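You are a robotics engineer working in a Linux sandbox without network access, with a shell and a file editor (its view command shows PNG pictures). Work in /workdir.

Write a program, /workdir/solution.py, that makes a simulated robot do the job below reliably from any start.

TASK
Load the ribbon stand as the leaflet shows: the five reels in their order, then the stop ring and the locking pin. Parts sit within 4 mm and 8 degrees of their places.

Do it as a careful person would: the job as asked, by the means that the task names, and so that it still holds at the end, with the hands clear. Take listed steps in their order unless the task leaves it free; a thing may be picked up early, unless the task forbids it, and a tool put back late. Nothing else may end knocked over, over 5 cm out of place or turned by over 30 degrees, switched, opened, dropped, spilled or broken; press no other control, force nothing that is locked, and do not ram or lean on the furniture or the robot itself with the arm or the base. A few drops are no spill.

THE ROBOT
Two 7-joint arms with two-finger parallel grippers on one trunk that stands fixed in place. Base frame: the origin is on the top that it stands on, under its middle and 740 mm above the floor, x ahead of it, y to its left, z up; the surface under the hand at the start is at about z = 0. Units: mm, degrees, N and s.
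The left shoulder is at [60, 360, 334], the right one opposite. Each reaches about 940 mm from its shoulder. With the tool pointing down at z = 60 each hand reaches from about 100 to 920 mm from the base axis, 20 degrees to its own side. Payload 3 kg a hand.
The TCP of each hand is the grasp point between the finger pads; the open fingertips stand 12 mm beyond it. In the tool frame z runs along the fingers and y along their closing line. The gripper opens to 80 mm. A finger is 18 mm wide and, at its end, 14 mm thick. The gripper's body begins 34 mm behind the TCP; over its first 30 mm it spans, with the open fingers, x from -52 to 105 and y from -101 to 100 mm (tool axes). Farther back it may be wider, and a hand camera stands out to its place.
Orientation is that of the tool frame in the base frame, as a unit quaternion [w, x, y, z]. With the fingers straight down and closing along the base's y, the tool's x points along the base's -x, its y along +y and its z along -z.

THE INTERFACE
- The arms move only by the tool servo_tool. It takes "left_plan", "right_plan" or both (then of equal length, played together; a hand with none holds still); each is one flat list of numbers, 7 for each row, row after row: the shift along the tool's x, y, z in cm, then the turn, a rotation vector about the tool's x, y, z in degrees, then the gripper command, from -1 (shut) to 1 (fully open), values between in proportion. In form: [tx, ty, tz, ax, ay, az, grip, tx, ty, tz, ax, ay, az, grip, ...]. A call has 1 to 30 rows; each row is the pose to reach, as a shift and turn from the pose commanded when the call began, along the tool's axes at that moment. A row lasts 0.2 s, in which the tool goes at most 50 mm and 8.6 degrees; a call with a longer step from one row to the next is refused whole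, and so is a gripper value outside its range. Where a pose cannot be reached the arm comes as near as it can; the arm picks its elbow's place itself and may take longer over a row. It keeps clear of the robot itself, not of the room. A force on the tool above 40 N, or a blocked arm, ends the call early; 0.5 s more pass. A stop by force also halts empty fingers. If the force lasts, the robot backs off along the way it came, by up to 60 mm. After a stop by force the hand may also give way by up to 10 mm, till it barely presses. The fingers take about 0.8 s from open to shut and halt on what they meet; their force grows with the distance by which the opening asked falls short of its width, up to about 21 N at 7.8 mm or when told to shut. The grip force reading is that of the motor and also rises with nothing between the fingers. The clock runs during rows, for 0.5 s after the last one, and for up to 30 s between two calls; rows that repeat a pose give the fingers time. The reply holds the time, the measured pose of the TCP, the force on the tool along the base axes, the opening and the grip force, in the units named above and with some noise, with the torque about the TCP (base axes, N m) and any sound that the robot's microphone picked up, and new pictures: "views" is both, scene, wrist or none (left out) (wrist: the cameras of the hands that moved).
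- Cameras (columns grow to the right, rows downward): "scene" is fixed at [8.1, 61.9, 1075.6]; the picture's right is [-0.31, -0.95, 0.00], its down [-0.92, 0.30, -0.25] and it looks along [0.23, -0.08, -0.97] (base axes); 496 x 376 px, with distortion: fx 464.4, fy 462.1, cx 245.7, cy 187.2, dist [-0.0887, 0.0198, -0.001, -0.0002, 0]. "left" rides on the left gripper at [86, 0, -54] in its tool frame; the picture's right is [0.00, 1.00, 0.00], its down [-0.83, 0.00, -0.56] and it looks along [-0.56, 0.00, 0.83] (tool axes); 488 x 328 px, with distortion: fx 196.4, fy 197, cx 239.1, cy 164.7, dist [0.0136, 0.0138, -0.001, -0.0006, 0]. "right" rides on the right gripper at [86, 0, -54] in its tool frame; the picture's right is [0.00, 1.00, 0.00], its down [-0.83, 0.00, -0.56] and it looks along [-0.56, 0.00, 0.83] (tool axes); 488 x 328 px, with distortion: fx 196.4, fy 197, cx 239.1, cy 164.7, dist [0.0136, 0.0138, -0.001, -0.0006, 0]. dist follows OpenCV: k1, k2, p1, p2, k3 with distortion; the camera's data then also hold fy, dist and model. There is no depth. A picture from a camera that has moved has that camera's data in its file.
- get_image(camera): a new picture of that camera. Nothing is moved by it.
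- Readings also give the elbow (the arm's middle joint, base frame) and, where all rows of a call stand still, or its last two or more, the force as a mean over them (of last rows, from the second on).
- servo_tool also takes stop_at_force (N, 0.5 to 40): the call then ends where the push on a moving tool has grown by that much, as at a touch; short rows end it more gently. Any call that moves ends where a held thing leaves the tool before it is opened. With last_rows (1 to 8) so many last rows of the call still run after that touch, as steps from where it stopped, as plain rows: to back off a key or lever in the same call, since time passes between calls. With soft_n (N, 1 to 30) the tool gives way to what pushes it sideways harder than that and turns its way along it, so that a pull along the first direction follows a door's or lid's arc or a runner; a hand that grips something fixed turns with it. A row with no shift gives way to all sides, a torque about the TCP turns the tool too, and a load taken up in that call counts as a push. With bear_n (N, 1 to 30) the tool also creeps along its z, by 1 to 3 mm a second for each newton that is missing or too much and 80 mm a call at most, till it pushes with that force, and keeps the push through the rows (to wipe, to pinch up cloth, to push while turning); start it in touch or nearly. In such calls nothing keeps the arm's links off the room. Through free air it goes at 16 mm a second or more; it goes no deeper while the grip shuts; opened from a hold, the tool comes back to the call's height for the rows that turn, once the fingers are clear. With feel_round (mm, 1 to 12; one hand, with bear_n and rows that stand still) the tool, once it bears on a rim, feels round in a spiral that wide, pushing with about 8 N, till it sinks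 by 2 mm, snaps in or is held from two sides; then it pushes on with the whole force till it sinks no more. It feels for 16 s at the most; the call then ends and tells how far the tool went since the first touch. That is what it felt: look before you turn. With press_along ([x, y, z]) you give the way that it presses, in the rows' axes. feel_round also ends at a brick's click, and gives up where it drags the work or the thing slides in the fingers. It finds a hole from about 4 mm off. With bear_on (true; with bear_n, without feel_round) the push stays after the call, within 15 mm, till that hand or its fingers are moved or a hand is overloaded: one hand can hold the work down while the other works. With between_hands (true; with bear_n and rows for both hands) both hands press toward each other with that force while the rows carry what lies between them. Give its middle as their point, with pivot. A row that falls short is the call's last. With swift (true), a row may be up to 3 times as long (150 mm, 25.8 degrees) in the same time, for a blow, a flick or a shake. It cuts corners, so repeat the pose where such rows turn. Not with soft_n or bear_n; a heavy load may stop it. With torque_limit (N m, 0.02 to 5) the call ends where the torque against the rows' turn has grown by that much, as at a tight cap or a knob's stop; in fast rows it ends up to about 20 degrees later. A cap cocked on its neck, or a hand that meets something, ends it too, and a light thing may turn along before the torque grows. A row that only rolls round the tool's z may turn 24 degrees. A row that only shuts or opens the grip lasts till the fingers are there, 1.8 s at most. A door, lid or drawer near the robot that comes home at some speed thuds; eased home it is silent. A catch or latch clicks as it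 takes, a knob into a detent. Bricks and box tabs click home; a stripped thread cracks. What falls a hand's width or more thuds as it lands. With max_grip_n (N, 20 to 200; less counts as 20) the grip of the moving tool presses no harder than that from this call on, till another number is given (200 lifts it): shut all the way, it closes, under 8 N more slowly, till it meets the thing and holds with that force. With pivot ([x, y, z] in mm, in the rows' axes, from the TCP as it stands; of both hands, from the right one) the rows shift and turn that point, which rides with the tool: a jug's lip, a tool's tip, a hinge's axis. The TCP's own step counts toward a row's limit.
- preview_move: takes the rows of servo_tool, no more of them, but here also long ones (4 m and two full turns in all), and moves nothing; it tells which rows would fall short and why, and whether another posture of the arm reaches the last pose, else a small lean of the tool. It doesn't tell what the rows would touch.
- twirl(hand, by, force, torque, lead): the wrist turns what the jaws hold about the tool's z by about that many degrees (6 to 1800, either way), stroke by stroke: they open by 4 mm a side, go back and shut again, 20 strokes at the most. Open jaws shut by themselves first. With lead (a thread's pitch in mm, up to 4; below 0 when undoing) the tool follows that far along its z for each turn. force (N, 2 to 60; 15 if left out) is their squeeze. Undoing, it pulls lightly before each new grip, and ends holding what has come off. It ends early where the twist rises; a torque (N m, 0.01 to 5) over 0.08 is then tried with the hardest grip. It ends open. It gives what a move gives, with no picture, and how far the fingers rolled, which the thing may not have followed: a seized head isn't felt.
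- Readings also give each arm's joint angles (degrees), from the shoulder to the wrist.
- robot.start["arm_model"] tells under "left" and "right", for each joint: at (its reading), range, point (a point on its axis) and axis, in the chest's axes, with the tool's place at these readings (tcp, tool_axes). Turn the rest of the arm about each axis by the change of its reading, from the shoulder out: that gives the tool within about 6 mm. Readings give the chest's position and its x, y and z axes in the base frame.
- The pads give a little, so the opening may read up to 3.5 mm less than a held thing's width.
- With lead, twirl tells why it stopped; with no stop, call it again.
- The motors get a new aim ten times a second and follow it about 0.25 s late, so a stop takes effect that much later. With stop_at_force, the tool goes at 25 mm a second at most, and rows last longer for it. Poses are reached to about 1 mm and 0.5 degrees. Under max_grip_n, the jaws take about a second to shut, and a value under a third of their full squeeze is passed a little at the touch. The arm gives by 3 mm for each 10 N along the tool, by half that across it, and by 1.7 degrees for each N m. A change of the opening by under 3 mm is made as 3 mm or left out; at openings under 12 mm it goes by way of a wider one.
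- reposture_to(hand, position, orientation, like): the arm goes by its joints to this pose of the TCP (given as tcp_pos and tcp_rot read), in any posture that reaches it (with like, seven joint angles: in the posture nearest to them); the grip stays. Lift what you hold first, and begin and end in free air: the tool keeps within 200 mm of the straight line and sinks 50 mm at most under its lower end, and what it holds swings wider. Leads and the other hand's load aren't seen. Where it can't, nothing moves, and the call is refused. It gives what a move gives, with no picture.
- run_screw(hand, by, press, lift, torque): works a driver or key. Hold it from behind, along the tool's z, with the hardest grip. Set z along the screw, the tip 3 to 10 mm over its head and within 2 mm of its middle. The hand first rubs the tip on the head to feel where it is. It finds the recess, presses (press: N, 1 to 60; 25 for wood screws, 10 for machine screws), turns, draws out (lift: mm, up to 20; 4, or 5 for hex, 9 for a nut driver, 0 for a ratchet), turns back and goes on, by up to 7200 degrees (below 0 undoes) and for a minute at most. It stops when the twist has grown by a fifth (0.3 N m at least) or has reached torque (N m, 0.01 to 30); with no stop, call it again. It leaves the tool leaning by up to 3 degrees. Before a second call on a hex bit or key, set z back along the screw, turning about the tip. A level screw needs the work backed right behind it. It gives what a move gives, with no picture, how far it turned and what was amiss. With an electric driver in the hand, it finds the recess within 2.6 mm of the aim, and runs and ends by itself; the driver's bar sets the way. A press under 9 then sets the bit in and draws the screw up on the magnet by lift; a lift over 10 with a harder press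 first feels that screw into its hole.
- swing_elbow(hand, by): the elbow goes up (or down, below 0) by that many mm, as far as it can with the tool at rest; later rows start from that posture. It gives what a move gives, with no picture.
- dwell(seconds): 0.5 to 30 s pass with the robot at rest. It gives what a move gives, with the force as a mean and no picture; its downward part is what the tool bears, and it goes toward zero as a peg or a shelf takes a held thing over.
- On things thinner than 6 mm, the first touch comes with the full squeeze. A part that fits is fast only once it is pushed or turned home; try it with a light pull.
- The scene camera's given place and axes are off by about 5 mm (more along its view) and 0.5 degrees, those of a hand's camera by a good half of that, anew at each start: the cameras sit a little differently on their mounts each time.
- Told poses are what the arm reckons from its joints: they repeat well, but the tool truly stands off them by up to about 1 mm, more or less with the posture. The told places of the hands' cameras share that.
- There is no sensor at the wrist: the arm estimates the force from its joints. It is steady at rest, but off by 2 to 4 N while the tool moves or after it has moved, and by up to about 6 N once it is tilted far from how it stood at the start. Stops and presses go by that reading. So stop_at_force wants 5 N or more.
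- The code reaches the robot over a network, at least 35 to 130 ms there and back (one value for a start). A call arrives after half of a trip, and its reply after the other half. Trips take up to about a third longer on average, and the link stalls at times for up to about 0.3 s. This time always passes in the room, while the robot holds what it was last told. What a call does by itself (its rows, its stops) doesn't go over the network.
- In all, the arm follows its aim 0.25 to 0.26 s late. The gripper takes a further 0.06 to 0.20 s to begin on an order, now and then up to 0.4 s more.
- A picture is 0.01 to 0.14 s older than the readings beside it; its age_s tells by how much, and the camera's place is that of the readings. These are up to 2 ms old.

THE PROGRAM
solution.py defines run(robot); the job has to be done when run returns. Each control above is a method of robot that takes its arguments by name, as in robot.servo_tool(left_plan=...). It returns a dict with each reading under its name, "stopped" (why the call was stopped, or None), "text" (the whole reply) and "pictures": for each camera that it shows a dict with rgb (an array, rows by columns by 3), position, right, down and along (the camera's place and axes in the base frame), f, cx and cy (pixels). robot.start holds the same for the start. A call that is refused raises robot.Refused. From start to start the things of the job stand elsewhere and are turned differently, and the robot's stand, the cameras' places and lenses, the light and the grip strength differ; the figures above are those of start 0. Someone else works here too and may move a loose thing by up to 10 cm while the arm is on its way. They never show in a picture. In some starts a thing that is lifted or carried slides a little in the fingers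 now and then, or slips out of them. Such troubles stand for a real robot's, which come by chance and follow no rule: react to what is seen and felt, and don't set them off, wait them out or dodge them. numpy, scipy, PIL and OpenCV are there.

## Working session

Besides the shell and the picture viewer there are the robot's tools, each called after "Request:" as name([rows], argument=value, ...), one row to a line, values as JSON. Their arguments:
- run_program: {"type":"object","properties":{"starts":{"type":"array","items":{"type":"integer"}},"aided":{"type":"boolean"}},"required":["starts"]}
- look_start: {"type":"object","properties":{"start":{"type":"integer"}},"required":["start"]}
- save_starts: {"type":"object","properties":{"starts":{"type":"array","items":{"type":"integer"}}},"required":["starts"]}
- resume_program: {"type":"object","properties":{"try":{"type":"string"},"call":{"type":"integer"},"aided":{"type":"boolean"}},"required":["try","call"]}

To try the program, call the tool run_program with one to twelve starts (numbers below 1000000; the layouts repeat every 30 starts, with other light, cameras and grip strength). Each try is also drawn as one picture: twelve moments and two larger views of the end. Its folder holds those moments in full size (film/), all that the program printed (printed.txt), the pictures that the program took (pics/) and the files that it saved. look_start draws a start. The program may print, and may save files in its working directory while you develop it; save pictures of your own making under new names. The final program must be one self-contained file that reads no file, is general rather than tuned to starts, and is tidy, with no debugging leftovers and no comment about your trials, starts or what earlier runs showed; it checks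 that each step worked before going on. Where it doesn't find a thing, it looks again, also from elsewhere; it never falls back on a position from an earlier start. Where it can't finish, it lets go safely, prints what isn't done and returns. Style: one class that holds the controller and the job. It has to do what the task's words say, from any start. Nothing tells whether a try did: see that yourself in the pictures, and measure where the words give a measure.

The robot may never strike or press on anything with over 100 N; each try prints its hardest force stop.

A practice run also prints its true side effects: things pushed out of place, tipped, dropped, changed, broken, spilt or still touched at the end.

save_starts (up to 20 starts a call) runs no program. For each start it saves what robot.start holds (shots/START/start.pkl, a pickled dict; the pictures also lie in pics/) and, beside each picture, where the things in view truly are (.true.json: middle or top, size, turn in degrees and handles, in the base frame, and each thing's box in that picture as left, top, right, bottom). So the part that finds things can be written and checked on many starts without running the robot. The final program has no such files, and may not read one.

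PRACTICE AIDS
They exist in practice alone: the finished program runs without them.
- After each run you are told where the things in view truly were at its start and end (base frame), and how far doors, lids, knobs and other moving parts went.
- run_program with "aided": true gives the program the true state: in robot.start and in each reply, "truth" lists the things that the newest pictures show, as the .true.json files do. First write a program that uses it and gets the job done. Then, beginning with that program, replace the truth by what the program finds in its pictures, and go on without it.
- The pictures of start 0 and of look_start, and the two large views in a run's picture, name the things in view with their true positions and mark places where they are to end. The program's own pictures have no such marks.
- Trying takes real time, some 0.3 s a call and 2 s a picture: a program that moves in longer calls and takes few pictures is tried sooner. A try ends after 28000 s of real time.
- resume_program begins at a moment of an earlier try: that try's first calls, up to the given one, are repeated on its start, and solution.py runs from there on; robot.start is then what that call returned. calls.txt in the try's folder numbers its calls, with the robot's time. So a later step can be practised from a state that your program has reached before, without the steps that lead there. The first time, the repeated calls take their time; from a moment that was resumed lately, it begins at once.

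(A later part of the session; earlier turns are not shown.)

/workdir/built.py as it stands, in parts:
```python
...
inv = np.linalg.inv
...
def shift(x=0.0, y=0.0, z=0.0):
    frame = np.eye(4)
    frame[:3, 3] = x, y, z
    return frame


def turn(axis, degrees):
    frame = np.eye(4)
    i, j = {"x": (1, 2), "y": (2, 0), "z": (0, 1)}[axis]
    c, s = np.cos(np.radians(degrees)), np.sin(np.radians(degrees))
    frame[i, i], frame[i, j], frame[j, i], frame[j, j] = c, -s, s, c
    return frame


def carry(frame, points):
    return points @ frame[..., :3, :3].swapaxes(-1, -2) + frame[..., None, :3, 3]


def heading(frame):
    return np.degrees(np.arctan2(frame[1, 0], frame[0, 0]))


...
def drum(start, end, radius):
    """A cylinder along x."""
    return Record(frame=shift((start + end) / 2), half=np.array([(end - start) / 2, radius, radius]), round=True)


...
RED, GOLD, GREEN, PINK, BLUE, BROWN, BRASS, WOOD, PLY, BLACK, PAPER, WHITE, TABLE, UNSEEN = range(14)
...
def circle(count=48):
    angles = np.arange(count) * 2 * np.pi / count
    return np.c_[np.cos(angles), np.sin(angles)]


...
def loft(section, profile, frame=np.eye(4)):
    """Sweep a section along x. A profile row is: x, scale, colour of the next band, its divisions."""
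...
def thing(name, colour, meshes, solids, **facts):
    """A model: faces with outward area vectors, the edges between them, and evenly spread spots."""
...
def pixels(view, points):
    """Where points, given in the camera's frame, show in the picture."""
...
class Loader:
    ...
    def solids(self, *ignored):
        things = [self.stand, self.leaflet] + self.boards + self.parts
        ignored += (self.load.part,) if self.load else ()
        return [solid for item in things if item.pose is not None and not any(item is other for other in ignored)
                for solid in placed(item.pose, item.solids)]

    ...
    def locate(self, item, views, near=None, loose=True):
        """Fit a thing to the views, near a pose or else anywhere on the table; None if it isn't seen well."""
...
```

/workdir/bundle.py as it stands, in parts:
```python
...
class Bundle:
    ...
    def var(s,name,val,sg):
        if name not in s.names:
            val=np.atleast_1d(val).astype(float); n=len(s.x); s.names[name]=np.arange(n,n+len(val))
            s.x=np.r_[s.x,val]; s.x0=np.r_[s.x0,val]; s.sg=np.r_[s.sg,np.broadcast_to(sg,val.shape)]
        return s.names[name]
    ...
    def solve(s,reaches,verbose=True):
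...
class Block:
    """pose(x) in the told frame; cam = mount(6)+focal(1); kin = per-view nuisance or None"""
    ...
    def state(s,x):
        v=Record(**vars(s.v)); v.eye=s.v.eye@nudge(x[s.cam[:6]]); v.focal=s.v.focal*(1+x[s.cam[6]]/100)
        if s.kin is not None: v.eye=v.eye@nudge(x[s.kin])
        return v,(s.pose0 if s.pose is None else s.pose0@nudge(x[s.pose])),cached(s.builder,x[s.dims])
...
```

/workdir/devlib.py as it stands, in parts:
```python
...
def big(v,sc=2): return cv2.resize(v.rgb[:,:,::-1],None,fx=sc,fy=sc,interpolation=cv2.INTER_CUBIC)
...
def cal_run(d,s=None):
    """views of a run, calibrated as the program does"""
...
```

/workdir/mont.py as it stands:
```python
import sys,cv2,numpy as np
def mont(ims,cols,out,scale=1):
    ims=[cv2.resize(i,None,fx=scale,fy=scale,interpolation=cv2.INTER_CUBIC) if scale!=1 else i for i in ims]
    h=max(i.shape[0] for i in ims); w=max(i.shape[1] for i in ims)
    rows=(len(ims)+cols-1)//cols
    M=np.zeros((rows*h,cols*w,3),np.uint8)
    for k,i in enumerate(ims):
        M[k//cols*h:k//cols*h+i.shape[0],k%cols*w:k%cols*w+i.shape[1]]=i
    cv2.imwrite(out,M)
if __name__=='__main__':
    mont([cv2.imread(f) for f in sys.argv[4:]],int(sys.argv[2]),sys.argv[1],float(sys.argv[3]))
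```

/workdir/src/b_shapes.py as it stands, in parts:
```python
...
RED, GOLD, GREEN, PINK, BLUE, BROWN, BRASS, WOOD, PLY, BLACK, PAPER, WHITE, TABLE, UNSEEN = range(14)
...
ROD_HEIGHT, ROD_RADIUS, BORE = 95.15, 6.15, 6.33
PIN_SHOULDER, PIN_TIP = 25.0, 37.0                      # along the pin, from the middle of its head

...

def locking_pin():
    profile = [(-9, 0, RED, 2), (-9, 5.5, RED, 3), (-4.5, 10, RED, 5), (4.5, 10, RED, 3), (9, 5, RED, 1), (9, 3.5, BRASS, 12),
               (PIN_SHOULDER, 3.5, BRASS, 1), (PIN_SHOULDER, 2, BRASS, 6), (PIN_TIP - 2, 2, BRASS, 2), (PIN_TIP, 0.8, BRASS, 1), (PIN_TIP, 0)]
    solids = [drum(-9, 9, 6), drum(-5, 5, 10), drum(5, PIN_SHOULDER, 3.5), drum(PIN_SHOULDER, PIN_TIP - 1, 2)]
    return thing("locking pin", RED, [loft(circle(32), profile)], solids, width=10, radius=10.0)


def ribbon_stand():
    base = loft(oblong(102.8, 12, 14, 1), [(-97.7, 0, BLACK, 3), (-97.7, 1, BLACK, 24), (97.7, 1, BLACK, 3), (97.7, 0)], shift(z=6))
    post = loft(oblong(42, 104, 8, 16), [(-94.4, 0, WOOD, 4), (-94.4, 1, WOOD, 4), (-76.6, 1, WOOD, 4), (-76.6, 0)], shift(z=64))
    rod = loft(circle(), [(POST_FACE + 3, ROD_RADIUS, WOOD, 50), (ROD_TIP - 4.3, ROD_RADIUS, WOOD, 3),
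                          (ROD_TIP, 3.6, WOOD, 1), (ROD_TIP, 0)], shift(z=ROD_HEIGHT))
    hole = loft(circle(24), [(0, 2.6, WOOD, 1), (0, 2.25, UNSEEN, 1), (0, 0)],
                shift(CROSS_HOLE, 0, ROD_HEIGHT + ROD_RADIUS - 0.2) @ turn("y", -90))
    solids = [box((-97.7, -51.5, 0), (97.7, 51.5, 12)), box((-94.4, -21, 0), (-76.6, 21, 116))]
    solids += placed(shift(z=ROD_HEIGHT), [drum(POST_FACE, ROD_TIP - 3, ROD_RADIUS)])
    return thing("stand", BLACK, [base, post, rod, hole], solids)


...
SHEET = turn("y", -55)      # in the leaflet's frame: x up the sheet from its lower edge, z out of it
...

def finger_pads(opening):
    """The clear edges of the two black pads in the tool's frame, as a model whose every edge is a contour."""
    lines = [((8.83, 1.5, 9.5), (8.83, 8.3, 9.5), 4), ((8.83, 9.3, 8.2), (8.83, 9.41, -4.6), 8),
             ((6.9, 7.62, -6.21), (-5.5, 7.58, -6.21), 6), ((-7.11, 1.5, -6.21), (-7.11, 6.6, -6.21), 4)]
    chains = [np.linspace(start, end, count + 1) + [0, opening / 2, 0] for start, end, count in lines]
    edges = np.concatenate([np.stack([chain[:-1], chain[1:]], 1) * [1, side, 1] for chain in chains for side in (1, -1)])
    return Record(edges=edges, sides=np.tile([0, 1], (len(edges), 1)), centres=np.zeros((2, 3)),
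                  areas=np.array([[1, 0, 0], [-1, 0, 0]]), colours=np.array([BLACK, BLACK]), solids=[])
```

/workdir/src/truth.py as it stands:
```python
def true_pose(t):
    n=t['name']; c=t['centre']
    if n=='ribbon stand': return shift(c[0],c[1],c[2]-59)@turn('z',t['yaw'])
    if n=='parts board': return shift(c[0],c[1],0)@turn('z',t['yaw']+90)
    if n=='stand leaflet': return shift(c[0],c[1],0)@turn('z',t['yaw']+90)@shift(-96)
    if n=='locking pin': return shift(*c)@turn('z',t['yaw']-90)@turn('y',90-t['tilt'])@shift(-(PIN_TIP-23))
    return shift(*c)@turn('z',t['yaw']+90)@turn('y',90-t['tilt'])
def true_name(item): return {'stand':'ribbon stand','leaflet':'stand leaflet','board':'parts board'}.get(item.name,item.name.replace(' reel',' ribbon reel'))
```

View /workdir/v/a.png

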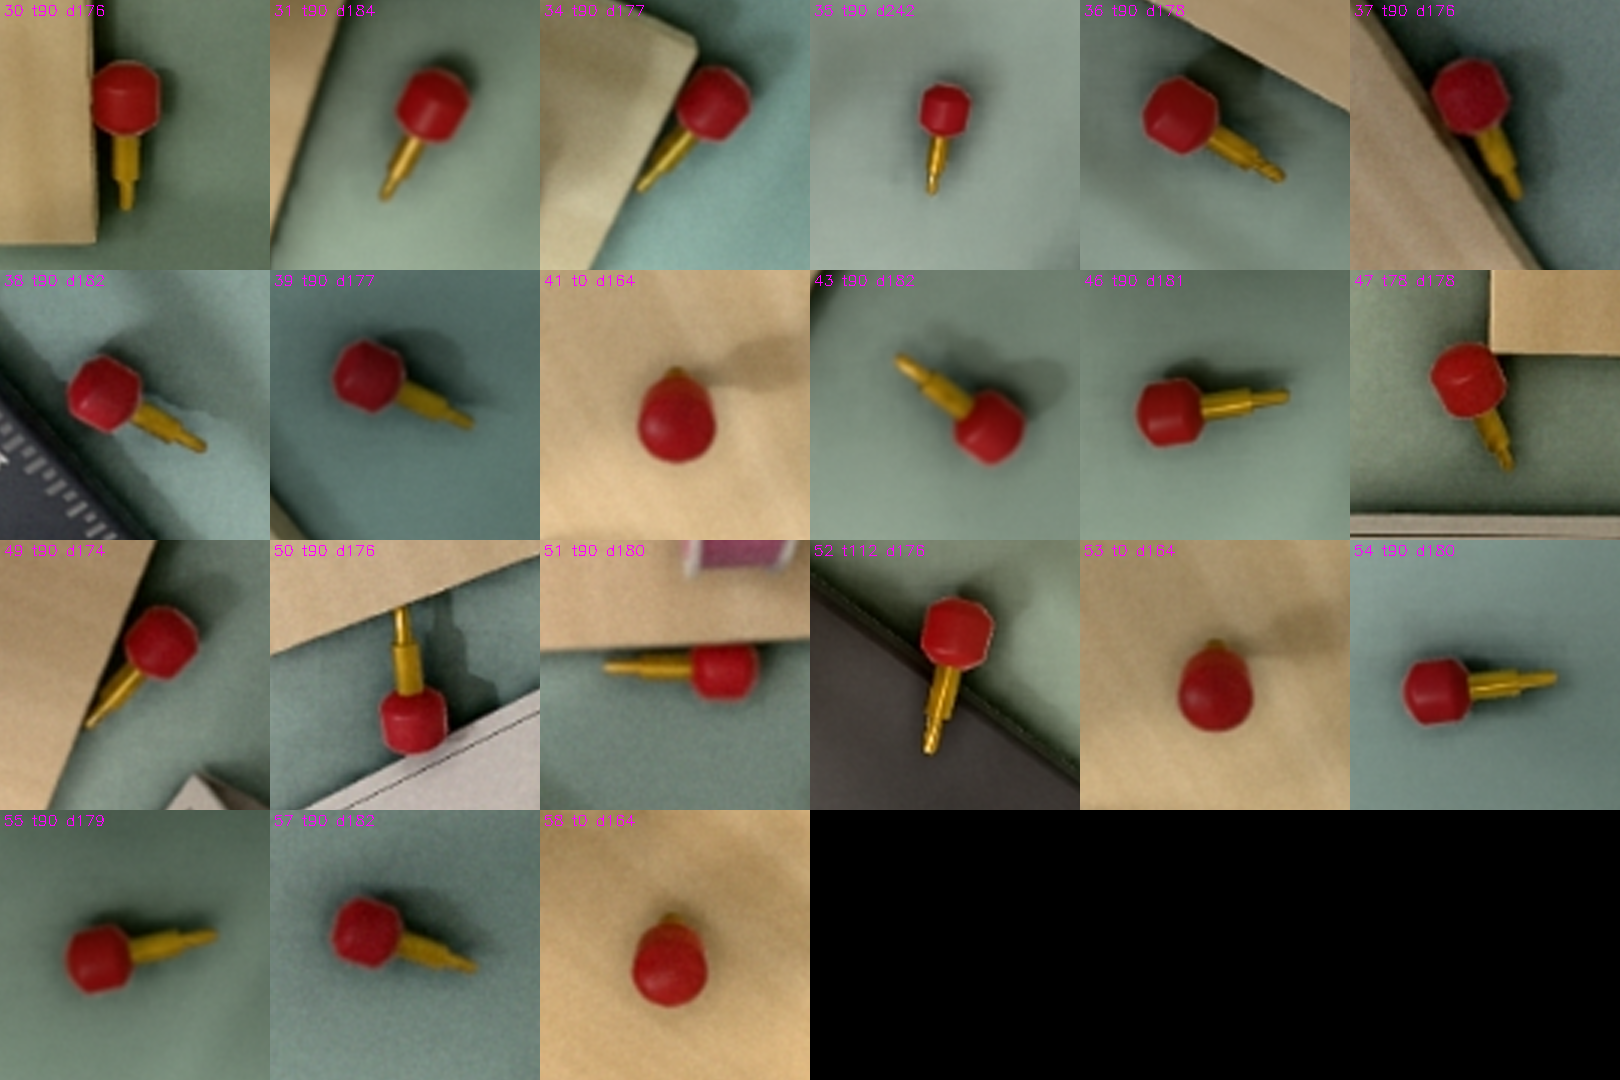

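```bash
cd /workdir && export OMP_NUM_THREADS=1 OPENBLAS_NUM_THREADS=1 && cat > p2.py <<'EOF'
from bundle import *
np.set_printoptions(suppress=True,linewidth=170,precision=2)
B=Bundle()
def pinm2(R,h0,h1,top,tr,low,lr,sr,sh,nr,tip,tl,er):
    profile=[(-top,0,RED,2),(-top,tr,RED,3),(-h0,R,RED,5),(h1,R,RED,3),(low,lr,RED,1),(low,sr,GOLD,12),(sh,sr,GOLD,1),(sh,nr,GOLD,6),(tip-tl,nr,GOLD,2),(tip,er,GOLD,1),(tip,0)]
    return thing("locking pin", RED, [loft(circle(32), profile)], [drum(-top,low,tr),drum(-h0,h1,R),drum(h1,sh,sr),drum(sh,tip-tl,nr)])
dp=B.var('pin',[10,4.5,4.5,9,5.5,9,5,3.5,25,2,37,2,.8],[.5,2,2,.01,2,2,2,.5,2,.5,2,1,.5])
for s in range(30,60):
    V,cams,st=cal_run(None,s)
    if len(V)<7 or s in (35,): continue
    L=Loader(Record(start=st)); L.cameras=cams
    for it,P in zip([L.leaflet]+L.boards+[L.stand]+L.parts,pickle.load(open(f'v/stock{s}.pkl','rb'))): it.pose=P
    t=V[-1].truth['locking pin']; c=np.array(t['centre'])
    if t['tilt']<5: P=shift(*c)@turn('y',90)@shift(-14); sg=[.7,.7,.7,.001,.2,.2]
    elif abs(t['tilt']-90)<1:
        Q=L.locate(L.pin,V[6:],L.pin.pose); P=shift(*c)@turn('z',heading(Q))@shift(-14); sg=[1,1,.1,.001,.2,5]
    else: continue
    print(s,c,t['tilt'],t['yaw'],heading(P).round(),t.get('size'))
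    pose=B.var((s,'pin'),np.zeros(6),sg)
    for k,v in enumerate(V):
        v.maps=v.picture=v.pic=None
        if k<6: continue
        B.blocks.append(Block(B,v,pinm2,dp,P,pose,B.var((s,'cam'),np.zeros(7),[.5,.5,.5]+[.1]*3+[.1]),B.var((s,k),np.zeros(6),[.4]*3+[.06]*3),L.solids(L.pin)))
B.solve((4,3,2,1.5,1.2,1.2,1.2)); print(B['pin'],'\n',B.err[dp])
print(np.array([B[n] for n in B.names if n[1]=='pin']))
def resplot(b,sc=8,half=30):
    v,P,it=b.state(B.x); im=cv2.resize(np.clip(b.v.image,0,255).astype(np.uint8)[:,:,::-1],None,fx=sc,fy=sc,interpolation=cv2.INTER_CUBIC)
    ids,seen,n,w=b.o; uv=seen+n*b.r[:,None]
    for p,q,ww in zip(uv,seen,w):
        a=tuple(np.round(((p+.5)*sc-.5)*16).astype(int))
        cv2.circle(im,a,24,(255,0,255) if ww>0 else (0,0,0),-1,cv2.LINE_AA,4)
    c=np.clip((uv.max(0)+uv.min(0))/2,half,np.array(v.image.shape[1::-1])-half).astype(int)
    return im[(c[1]-half)*sc:(c[1]+half)*sc,(c[0]-half)*sc:(c[0]+half)*sc]
mont([resplot(B.blocks[k]) for k in (1,3,7,15,19,29)],3,'v/a.png')
EOF
time python3 p2.py
```

```text
30 [447. 275.  10.] 90 -90.0 1.0 [20.0, 20.0, 46.0]
31 [474. 230.  10.] 90 4.0 -85.0 [20.0, 20.0, 46.0]
34 [466. 238.  10.] 90 171.0 -102.0 [20.0, 20.0, 46.0]
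36 [370.  38.  10.] 90 -94.0 -7.0 [20.0, 20.0, 46.0]
37 [277. 227.  10.] 90 -96.0 -3.0 [20.0, 20.0, 46.0]
38 [317. -27.  10.] 90 89.0 -1.0 [20.0, 20.0, 46.0]
39 [349. 260.  10.] 90 -146.0 31.0 [20.0, 20.0, 46.0]
41 [269. 211.  28.] 0 -95.0 0.0 [20.0, 20.0, 46.0]
43 [423. 202.  10.] 90 80.0 171.0 [20.0, 20.0, 46.0]
46 [506. 331.  10.] 90 -51.0 38.0 [20.0, 20.0, 46.0]
49 [481. 103.  10.] 90 170.0 -104.0 [20.0, 20.0, 46.0]
50 [494.  87.  10.] 90 -114.0 157.0 [20.0, 20.0, 46.0]
51 [489. 250.  10.] 90 180.0 -90.0 [20.0, 20.0, 46.0]
53 [268. 212.  28.] 0 -93.0 0.0 [20.0, 20.0, 46.0]
54 [316. 397.  10.] 90 8.0 97.0 [20.0, 20.0, 46.0]
55 [567. 309.  10.] 90 133.0 41.0 [20.0, 20.0, 46.0]
57 [508. 271.  10.] 90 130.0 38.0 [20.0, 20.0, 46.0]
58 [211. 142.  28.] 0 -100.0 0.0 [20.0, 20.0, 46.0]
4 3886 med 0.386 share 0.76
3 3935 med 0.3 share 0.83
2 3994 med 0.27 share 0.86
1.5 3988 med 0.256 share 0.87
1.2 3955 med 0.256 share 0.88
1.2 3930 med 0.254 share 0.89
1.2 3911 med 0.254 share 0.88
[ 9.63  4.96  6.05  9.    4.89 10.1   5.31  3.75 25.54  2.   37.12  2.09  0.87] 
 [0.04 0.16 0.19 0.01 0.24 0.13 0.2  0.04 0.16 0.05 0.69 0.78 0.41]
[[-0.22 -0.6   0.01 -0.   -0.01  0.37]
 [-0.07 -0.43 -0.   -0.   -0.01 -0.65]
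 [ 0.09 -1.07  0.    0.    0.01 -1.91]
 [ 0.25 -0.16  0.01  0.   -0.    1.11]
 [-0.14  0.39  0.01 -0.   -0.01 -2.57]
 [-0.42 -0.7   0.   -0.   -0.02  0.72]
 [ 0.44 -0.06 -0.   -0.   -0.01  1.13]
 [ 0.37 -0.   -0.01  0.   -0.01 -0.01]
 [ 0.32 -0.51 -0.    0.   -0.    0.36]
 [ 0.3   0.2  -0.   -0.    0.01  0.18]
 [ 0.14 -1.9   0.   -0.    0.01 -0.62]
 [ 0.89  0.02  0.   -0.    0.   -0.03]
 [ 0.05 -0.14  0.    0.    0.   -5.78]
 [ 0.25  0.19 -0.27  0.   -0.01 -0.  ]
 [-0.08 -0.78 -0.   -0.    0.01  0.01]
 [ 0.38  0.02 -0.   -0.    0.    1.42]
 [ 0.14 -0.03 -0.    0.   -0.01  0.95]
 [ 0.41  0.43 -0.01  0.    0.01 -0.  ]]
real	0m25.293s
user	0m24.750s
sys	0m0.771s
```

View /workdir/v/a.png

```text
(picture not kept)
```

```bash
cd /workdir; ls runs/012_start1 runs/012_start1/film start0/pics shots/0 shots/0/pics pics | head -80; tail -60 runs/012_start1/printed.txt | cut -c1-200; cat shots/0/pics/*scene*.true.json | head -c 2500
```

```text
pics:

runs/012_start1:
calls.pkl
calls.txt
film
film.png
pics
printed.txt
solution.py

runs/012_start1/film:
00_0s.png
01_18s.png
02_41s.png
03_58s.png
04_85s.png
05_102s.png
06_129s.png
07_155s.png
08_194s.png
09_229s.png
10_285s.png
11_319s.png

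shots/0:
pics
start.pkl

shots/0/pics:
000_left.json
000_left.png
000_left.true.json
000_right.json
000_right.png
000_right.true.json
000_scene.json
000_scene.png
000_scene.true.json

start0/pics:
000_left.json
000_left.png
000_right.json
000_right.png
000_scene.json
000_scene.png
== blue reel 163
  fit blue reel 1 [ 0.9 -0.5  2.8 -0.   0.3  0.1] 0.93 
  fit blue reel 2 [ 0.4 -0.   0.9  0.  -0.2 -0.1] 0.87 
  fit blue reel 3 [ 0.8 -0.1  1.5  0.   0.  -0.1] 0.86 
  fit blue reel 1 [-0.2  0.2  0.1 -0.   0.   0. ] 0.96 
  fit stand 1 [-0.7 -0.   0.6 -0.1  0.2  0.3] 1.0 
  fit blue reel 1 [ 0.9 -0.7 -0.2 -0.  -0.1  0.1] 0.94 
  fit stand 2 [-0.9  0.5  0.7 -0.1  0.3  0.4] 0.79 
   in 10 False [-1.6  1.3 -0.7] [-0.3  0.3  0.4  0.   0.  -0. ]
   in 18 False [-1.1  1.3 -1.9] [-0.   0.4  0.5  0.   0.  -0. ]
   in 22 False [ 0.2  0.8 -1.8] [-0.6 -0.4 -0.4  0.   0.  -0. ]
   in 26 False [-1.4  0.9 -1.1] [ 0.8  0.2  0.6  0.   0.  -0. ]
   in 30 False [-1.2  0.5  1.2] [-0.1  0.2  0.4  0.   0.  -0. ]
   in 40 False [-1.8  1.7  3. ] [ 0.5 -0.   0.5  0.   0.  -0. ]
   in 50 False [-2.2  0.4  6. ] [ 0.2  0.3  0.3 -0.   0.   0.1]
  [192] stopped: stopped in row 8 (left hand): the force on the tool changed by as much as was asked; the commanded pose now lies on the row's line, as far along as the tool got
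   end True [-0.4  0.6  1.4] [ 0.2 -0.4  0.4 -0.2  0.2 -0.1]
   stand [279.0, -90.0, 59.0] -42.0 held left
== stop ring 195
  fit stop ring 1 [-0.7 -0.  -1.3  0.   2.  -0.4] 0.92 
  fit stop ring 2 [0.  0.4 1.  0.  2.2 0.2] 0.81 
  fit stop ring 3 [ 0.5  0.4  2.  -0.   3.   0.2] 0.73 
  fit stop ring 1 [-2.   0.1 -0.6 -0.  -3.  -0.1] 0.8 
  fit stand 1 [-1.   2.1  1.1  0.3  0.2  0. ] 0.99 
  fit stop ring 1 [-0.1  0.   0.  -0.  -0.5  0.3] 0.68 
  fit stand 2 [-1.   1.7  1.3  0.1  0.2  0.1] 0.77 
   in 10 False [-0.5  0.7 -0.9] [-0.6  0.3  0.  -0.   0.   0. ]
   in 18 False [ 0.6 -0.2 -0.4] [ 0.3 -0.4  0.2 -0.   0.   0. ]
   in 22 False [-3.7  1.3  0.9] [ 0.4  0.7 -0.1 -0.   0.   0. ]
   in 26 False [-2.7  3.8  4.2] [-0.   0.8  0.4 -0.  -0.1  0.1]
   in 30 False [-4.1  7.3  5.4] [ 0.5  0.5  0.2 -0.1  0.3  0.1]
  [224] stopped: stopped in row 3 (right hand): the force on the tool changed by as much as was asked; the commanded pose now lies on the row's line, as far along as the tool got
   in 40 True [-0.8  3.9  3.9] [ 5.3  0.9  0.   0.1  0.3 -0. ]
  [225] stopped: stopped in row 2 (right hand): the force on the tool changed by as much as was asked; the commanded pose now lies on the row's line, as far along as the tool got
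   in 50 True [0.2 3.4 4. ] [14.5  1.  -0.9 -0.1  0.3 -0. ]
  [226] stopped: stopped in row 2 (right hand): the force on the tool changed by as much as was asked; the commanded pose now lies on the row's line, as far along as the tool got
   end True [1.4 4.7 4.6] [21.4  0.7 -1.9 -0.2  0.   0.2]
   stand [279.0, -90.0, 59.0] -42.0 held right
== locking pin 229
  fit locking pin 1 [-0.8  1.2  0.1 -0.  -0.3  0.8] 0.35 
  fit locking pin 2 [ 0.2  0.8  1.4  0.  -1.5 -1.2] 0.29 
== locking pin 238
  fit locking pin 1 [-0.5 -1.4  0.6  0.  -0.3 -0.1] 0.3 
  fit locking pin 2 [-0.2 -0.3  2.4 -0.  -1.2  0.5] 0.26 
  fit locking pin 3 [ 0.5 -0.5  0.8 -0.   0.7 -0.1] 0.26 
Traceback (most recent call last):
  File "solution.py", line 944, in run
    try: body(spy)
         ~~~~^^^^^
  File "solution.py", line 975, in body
    L.fetch(p)
    ~~~~~~~^^^
  File "solution.py", line 906, in fetch
    if self.pick(part, plan):
       ~~~~~~~~~^^^^^^^^^^^^
  File "solution.py", line 830, in pick
    raise RuntimeError(f"the fingers did not close on the {part.name}")
RuntimeError: the fingers did not close on the locking pin

real 528 cpu 8 calls 247 pics 51
{"time_s": 0.0, "things": [{"name": "ribbon stand", "centre": [373.0, -66.0, 59.0], "size": [196.0, 104.0, 118.0], "yaw": 35.0, "tilt": 0, "foot_top_z": [0.0, 118.0], "box": [203, 108, 292, 185]}, {"name": "red ribbon reel", "centre": [445.0, -362.0, 39.0], "size": [56.0, 56.0, 26.0], "yaw": -180.0, "tilt": 90, "foot_top_z": [11.0, 67.0], "box": [342, 67, 361, 92]}, {"name": "gold ribbon reel", "centre": [335.0, 110.0, 39.0], "size": [56.0, 56.0, 20.0], "yaw": 180.0, "tilt": 90, "foot_top_z": [11.0, 67.0], "box": [174, 165, 190, 191]}, {"name": "green ribbon reel", "centre": [359.0, -273.0, 39.0], "size": [56.0, 56.0, 26.0], "yaw": -180.0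, "tilt": 90, "foot_top_z": [11.0, 67.0], "box": [321, 108, 341, 133]}, {"name": "pink ribbon reel", "centre": [425.0, 200.0, 39.0], "size": [56.0, 56.0, 20.0], "yaw": 180.0, "tilt": 90, "foot_top_z": [11.0, 67.0], "box": [126, 143, 143, 168]}, {"name": "blue ribbon reel", "centre": [275.0, -364.0, 39.0], "size": [56.0, 56.0, 26.0], "yaw": -180.0, "tilt": 90, "foot_top_z": [11.0, 67.0], "box": [368, 127, 390, 153]}, {"name": "stop ring", "centre": [250.0, 110.0, 30.0], "size": [36.0, 36.0, 12.0], "yaw": 180.0, "tilt": 90, "foot_top_z": [12.0, 48.0], "box": [188, 205, 198, 221]}, {"name": "locking pin", "centre": [447.0, 275.0, 10.0], "size": [20.0, 20.0, 46.0], "yaw": -90.0, "tilt": 90, "foot_top_z": [0.0, 20.0], "box": [102, 151, 112, 170]}, {"name": "stand leaflet", "centre": [615.0, -80.0, 133.0], "size": [420.0, 193.0, 265.0], "yaw": -90.0, "tilt": 0, "foot_top_z": [0.0, 265.0], "box": [111, -8, 312, 118]}, {"name": "parts board", "centre": [359.0, -318.0, 8.0], "size": [210.0, 280.0, 16.0], "yaw": -90.0, "tilt": 0, "foot_top_z": [0.0, 16.0], "box": [286, 59, 407, 185]}, {"name": "parts board", "centre": [340.0, 160.0, 8.0], "size": [210.0, 280.0, 16.0], "yaw": -90.0, "tilt": 0, "foot_top_z": [0.0, 16.0], "box": [106, 121, 223, 256]}]}
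```

View /workdir/runs/012_start1/film.png

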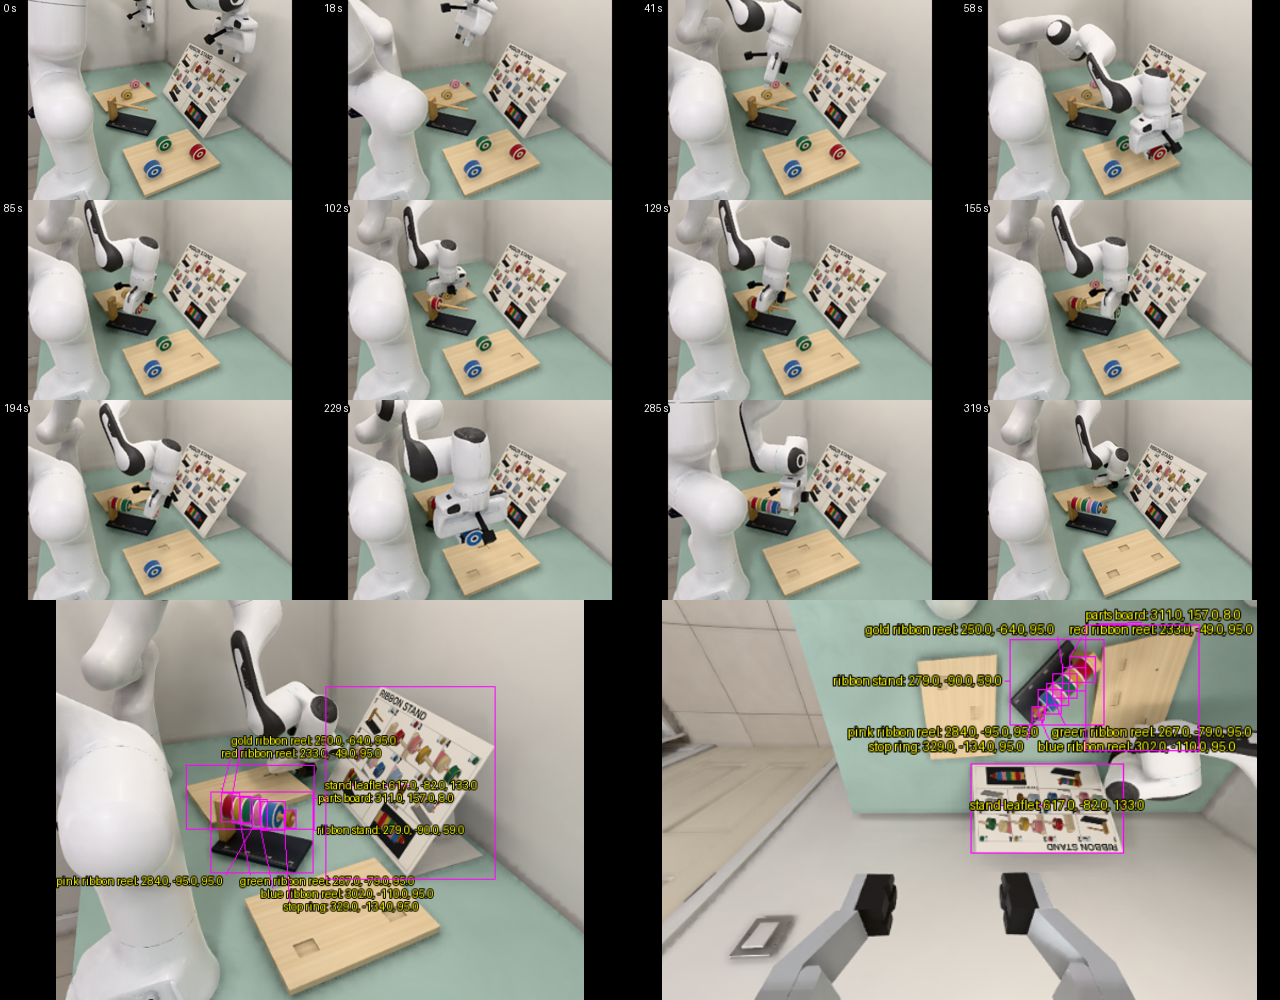

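```bash
cd /workdir && export OMP_NUM_THREADS=1 OPENBLAS_NUM_THREADS=1 && cat > p3.py <<'EOF'
from devlib import *
V,cams,st=cal_run(None,30)
ims=[]
for v in V[:4]: ims.append(big(v,2))
mont(ims,2,'v/b.png')
EOF
python3 p3.py
```

```text
(no output)
```

View /workdir/v/b.png

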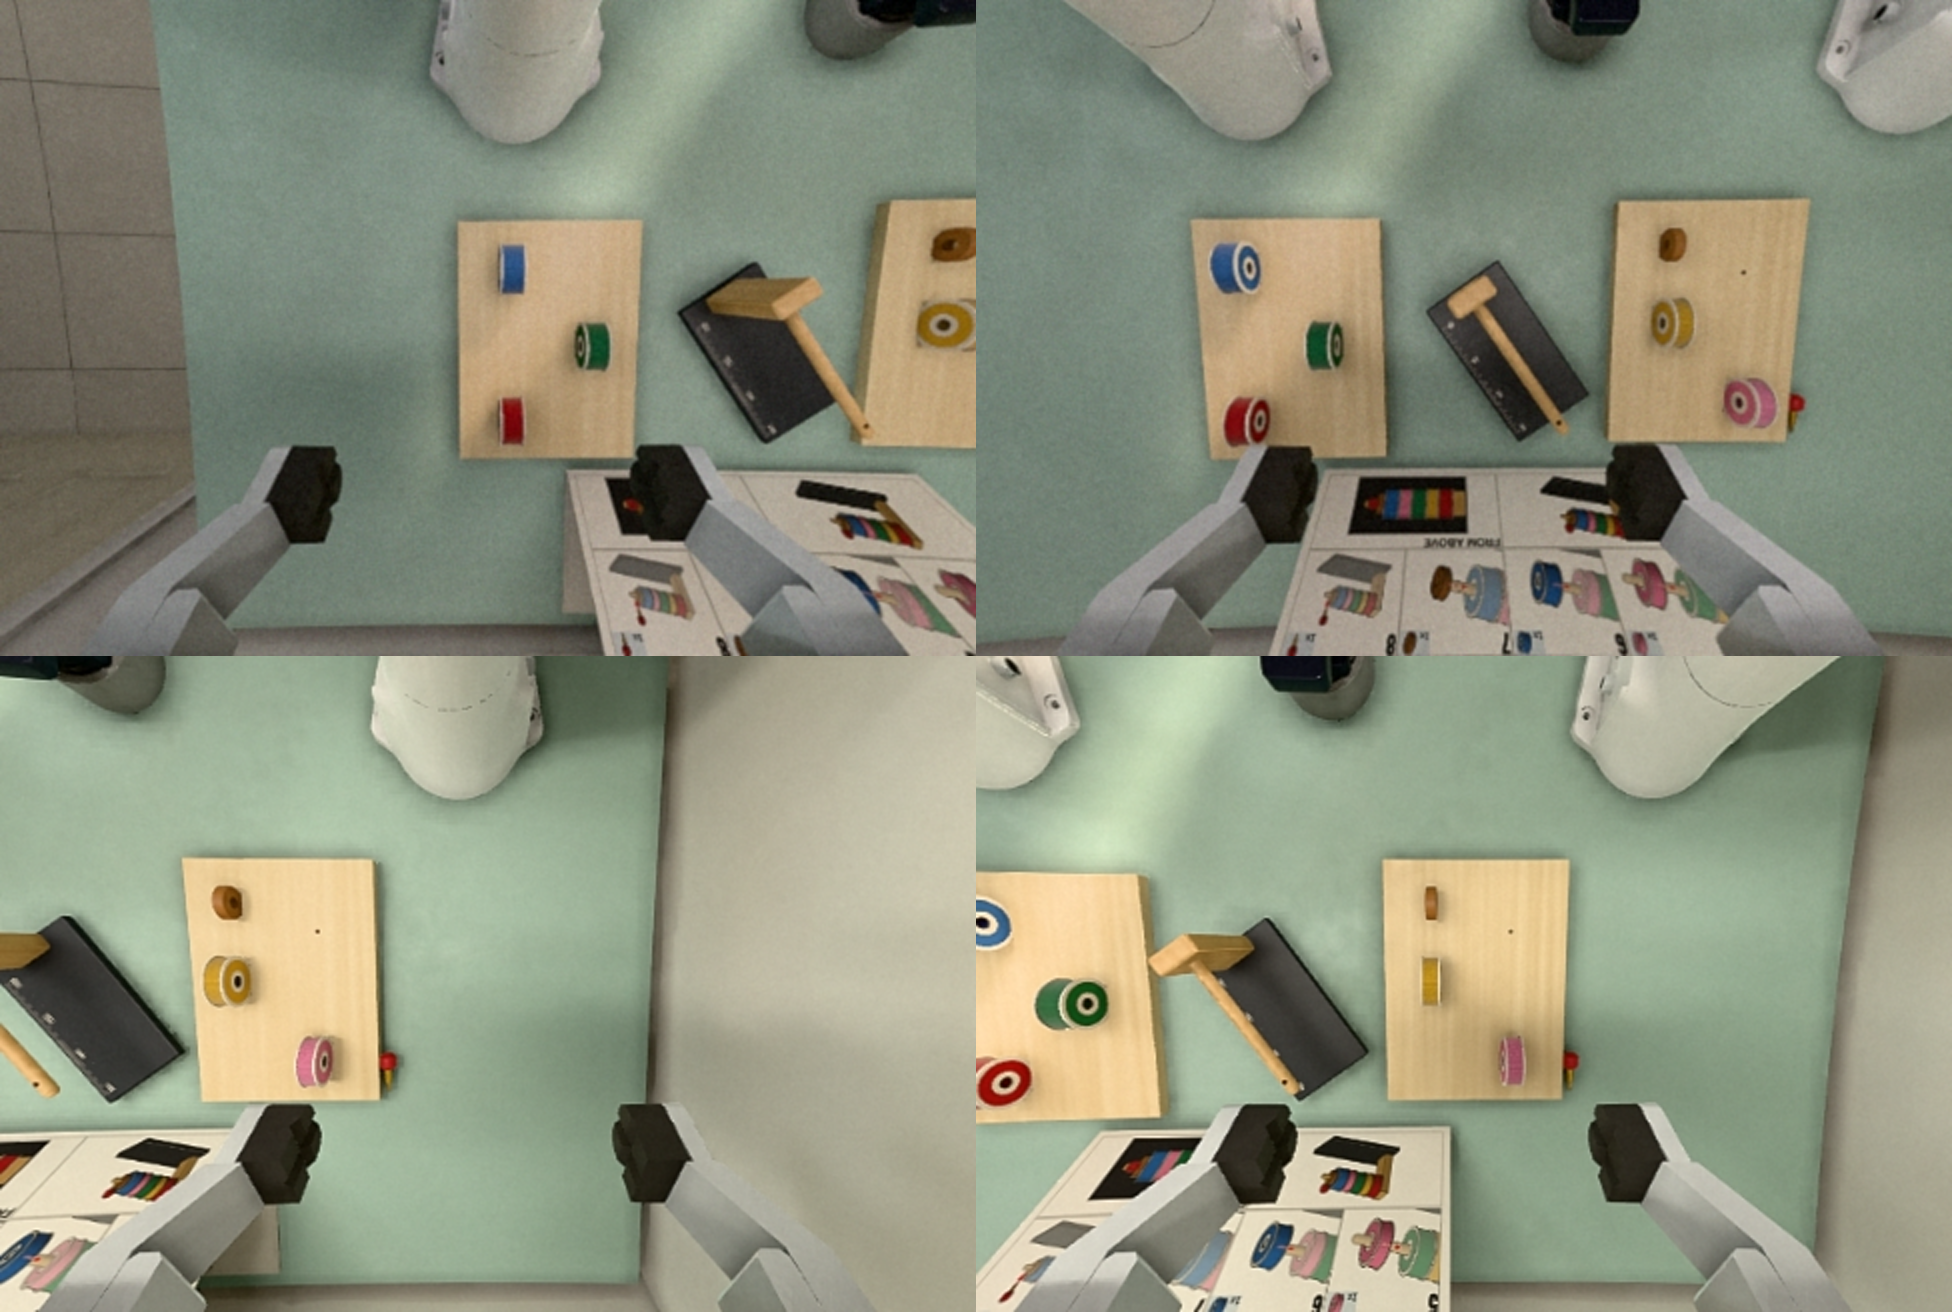

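```bash
cd /workdir && export OMP_NUM_THREADS=1 OPENBLAS_NUM_THREADS=1 && python3 - <<'EOF'
import re
p='src/b_shapes.py'; s=open(p).read()
s=s.replace("PIN_SHOULDER, PIN_TIP = 25.0, 37.0 ","PIN_SHOULDER, PIN_TIP = 25.1, 36.5 ")
a=s.index("def locking_pin"); b=s.index("def ribbon_stand")
s=s[:a]+'''def locking_pin():
    profile = [(-9.5, 0, RED, 2), (-9.5, 5, RED, 3), (-5.5, 9.65, RED, 5), (5.5, 9.65, RED, 3), (9.6, 5.3, RED, 1),
               (9.6, 3.75, BRASS, 12), (PIN_SHOULDER, 3.75, BRASS, 1), (PIN_SHOULDER, 2, BRASS, 6),
               (PIN_TIP - 2, 2, BRASS, 2), (PIN_TIP, 0.9, BRASS, 1), (PIN_TIP, 0)]
    solids = [drum(-9.5, 9.6, 5.5), drum(-5.5, 5.5, 9.8), drum(5, PIN_SHOULDER, 3.75), drum(PIN_SHOULDER, PIN_TIP - 1, 2)]
    return thing("locking pin", RED, [loft(circle(32), profile)], solids, width=19, radius=10.0)


'''+s[b:]
s=s.replace("\n\n\n\ndef finger_pads","\n\n\ndef finger_pads")
open(p,'w').write(s)
EOF
cat > p4.py <<'EOF'
from devlib import *
ims=[]
for s in (30,31,32,33,37,41,45,50):
    V,cams,st=cal_run(None,s); P=pickle.load(open(f'v/stock{s}.pkl','rb'))[0]
    up,across=np.arange(130,-10,-.75),np.arange(20,-230,-.75)
    pts=carry(P@SHEET,np.dstack(np.meshgrid(up,across,[0.],indexing='ij')))
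    for v in V[:4]:
        uv=pixels(v,carry(inv(v.eye),pts)).astype(np.float32)
        im=cv2.remap(v.rgb[:,:,::-1].copy(),uv,None,cv2.INTER_CUBIC); ims.append(im)
mont(ims,4,'v/a.png')
EOF
python3 p4.py
```

```text
(no output)
```

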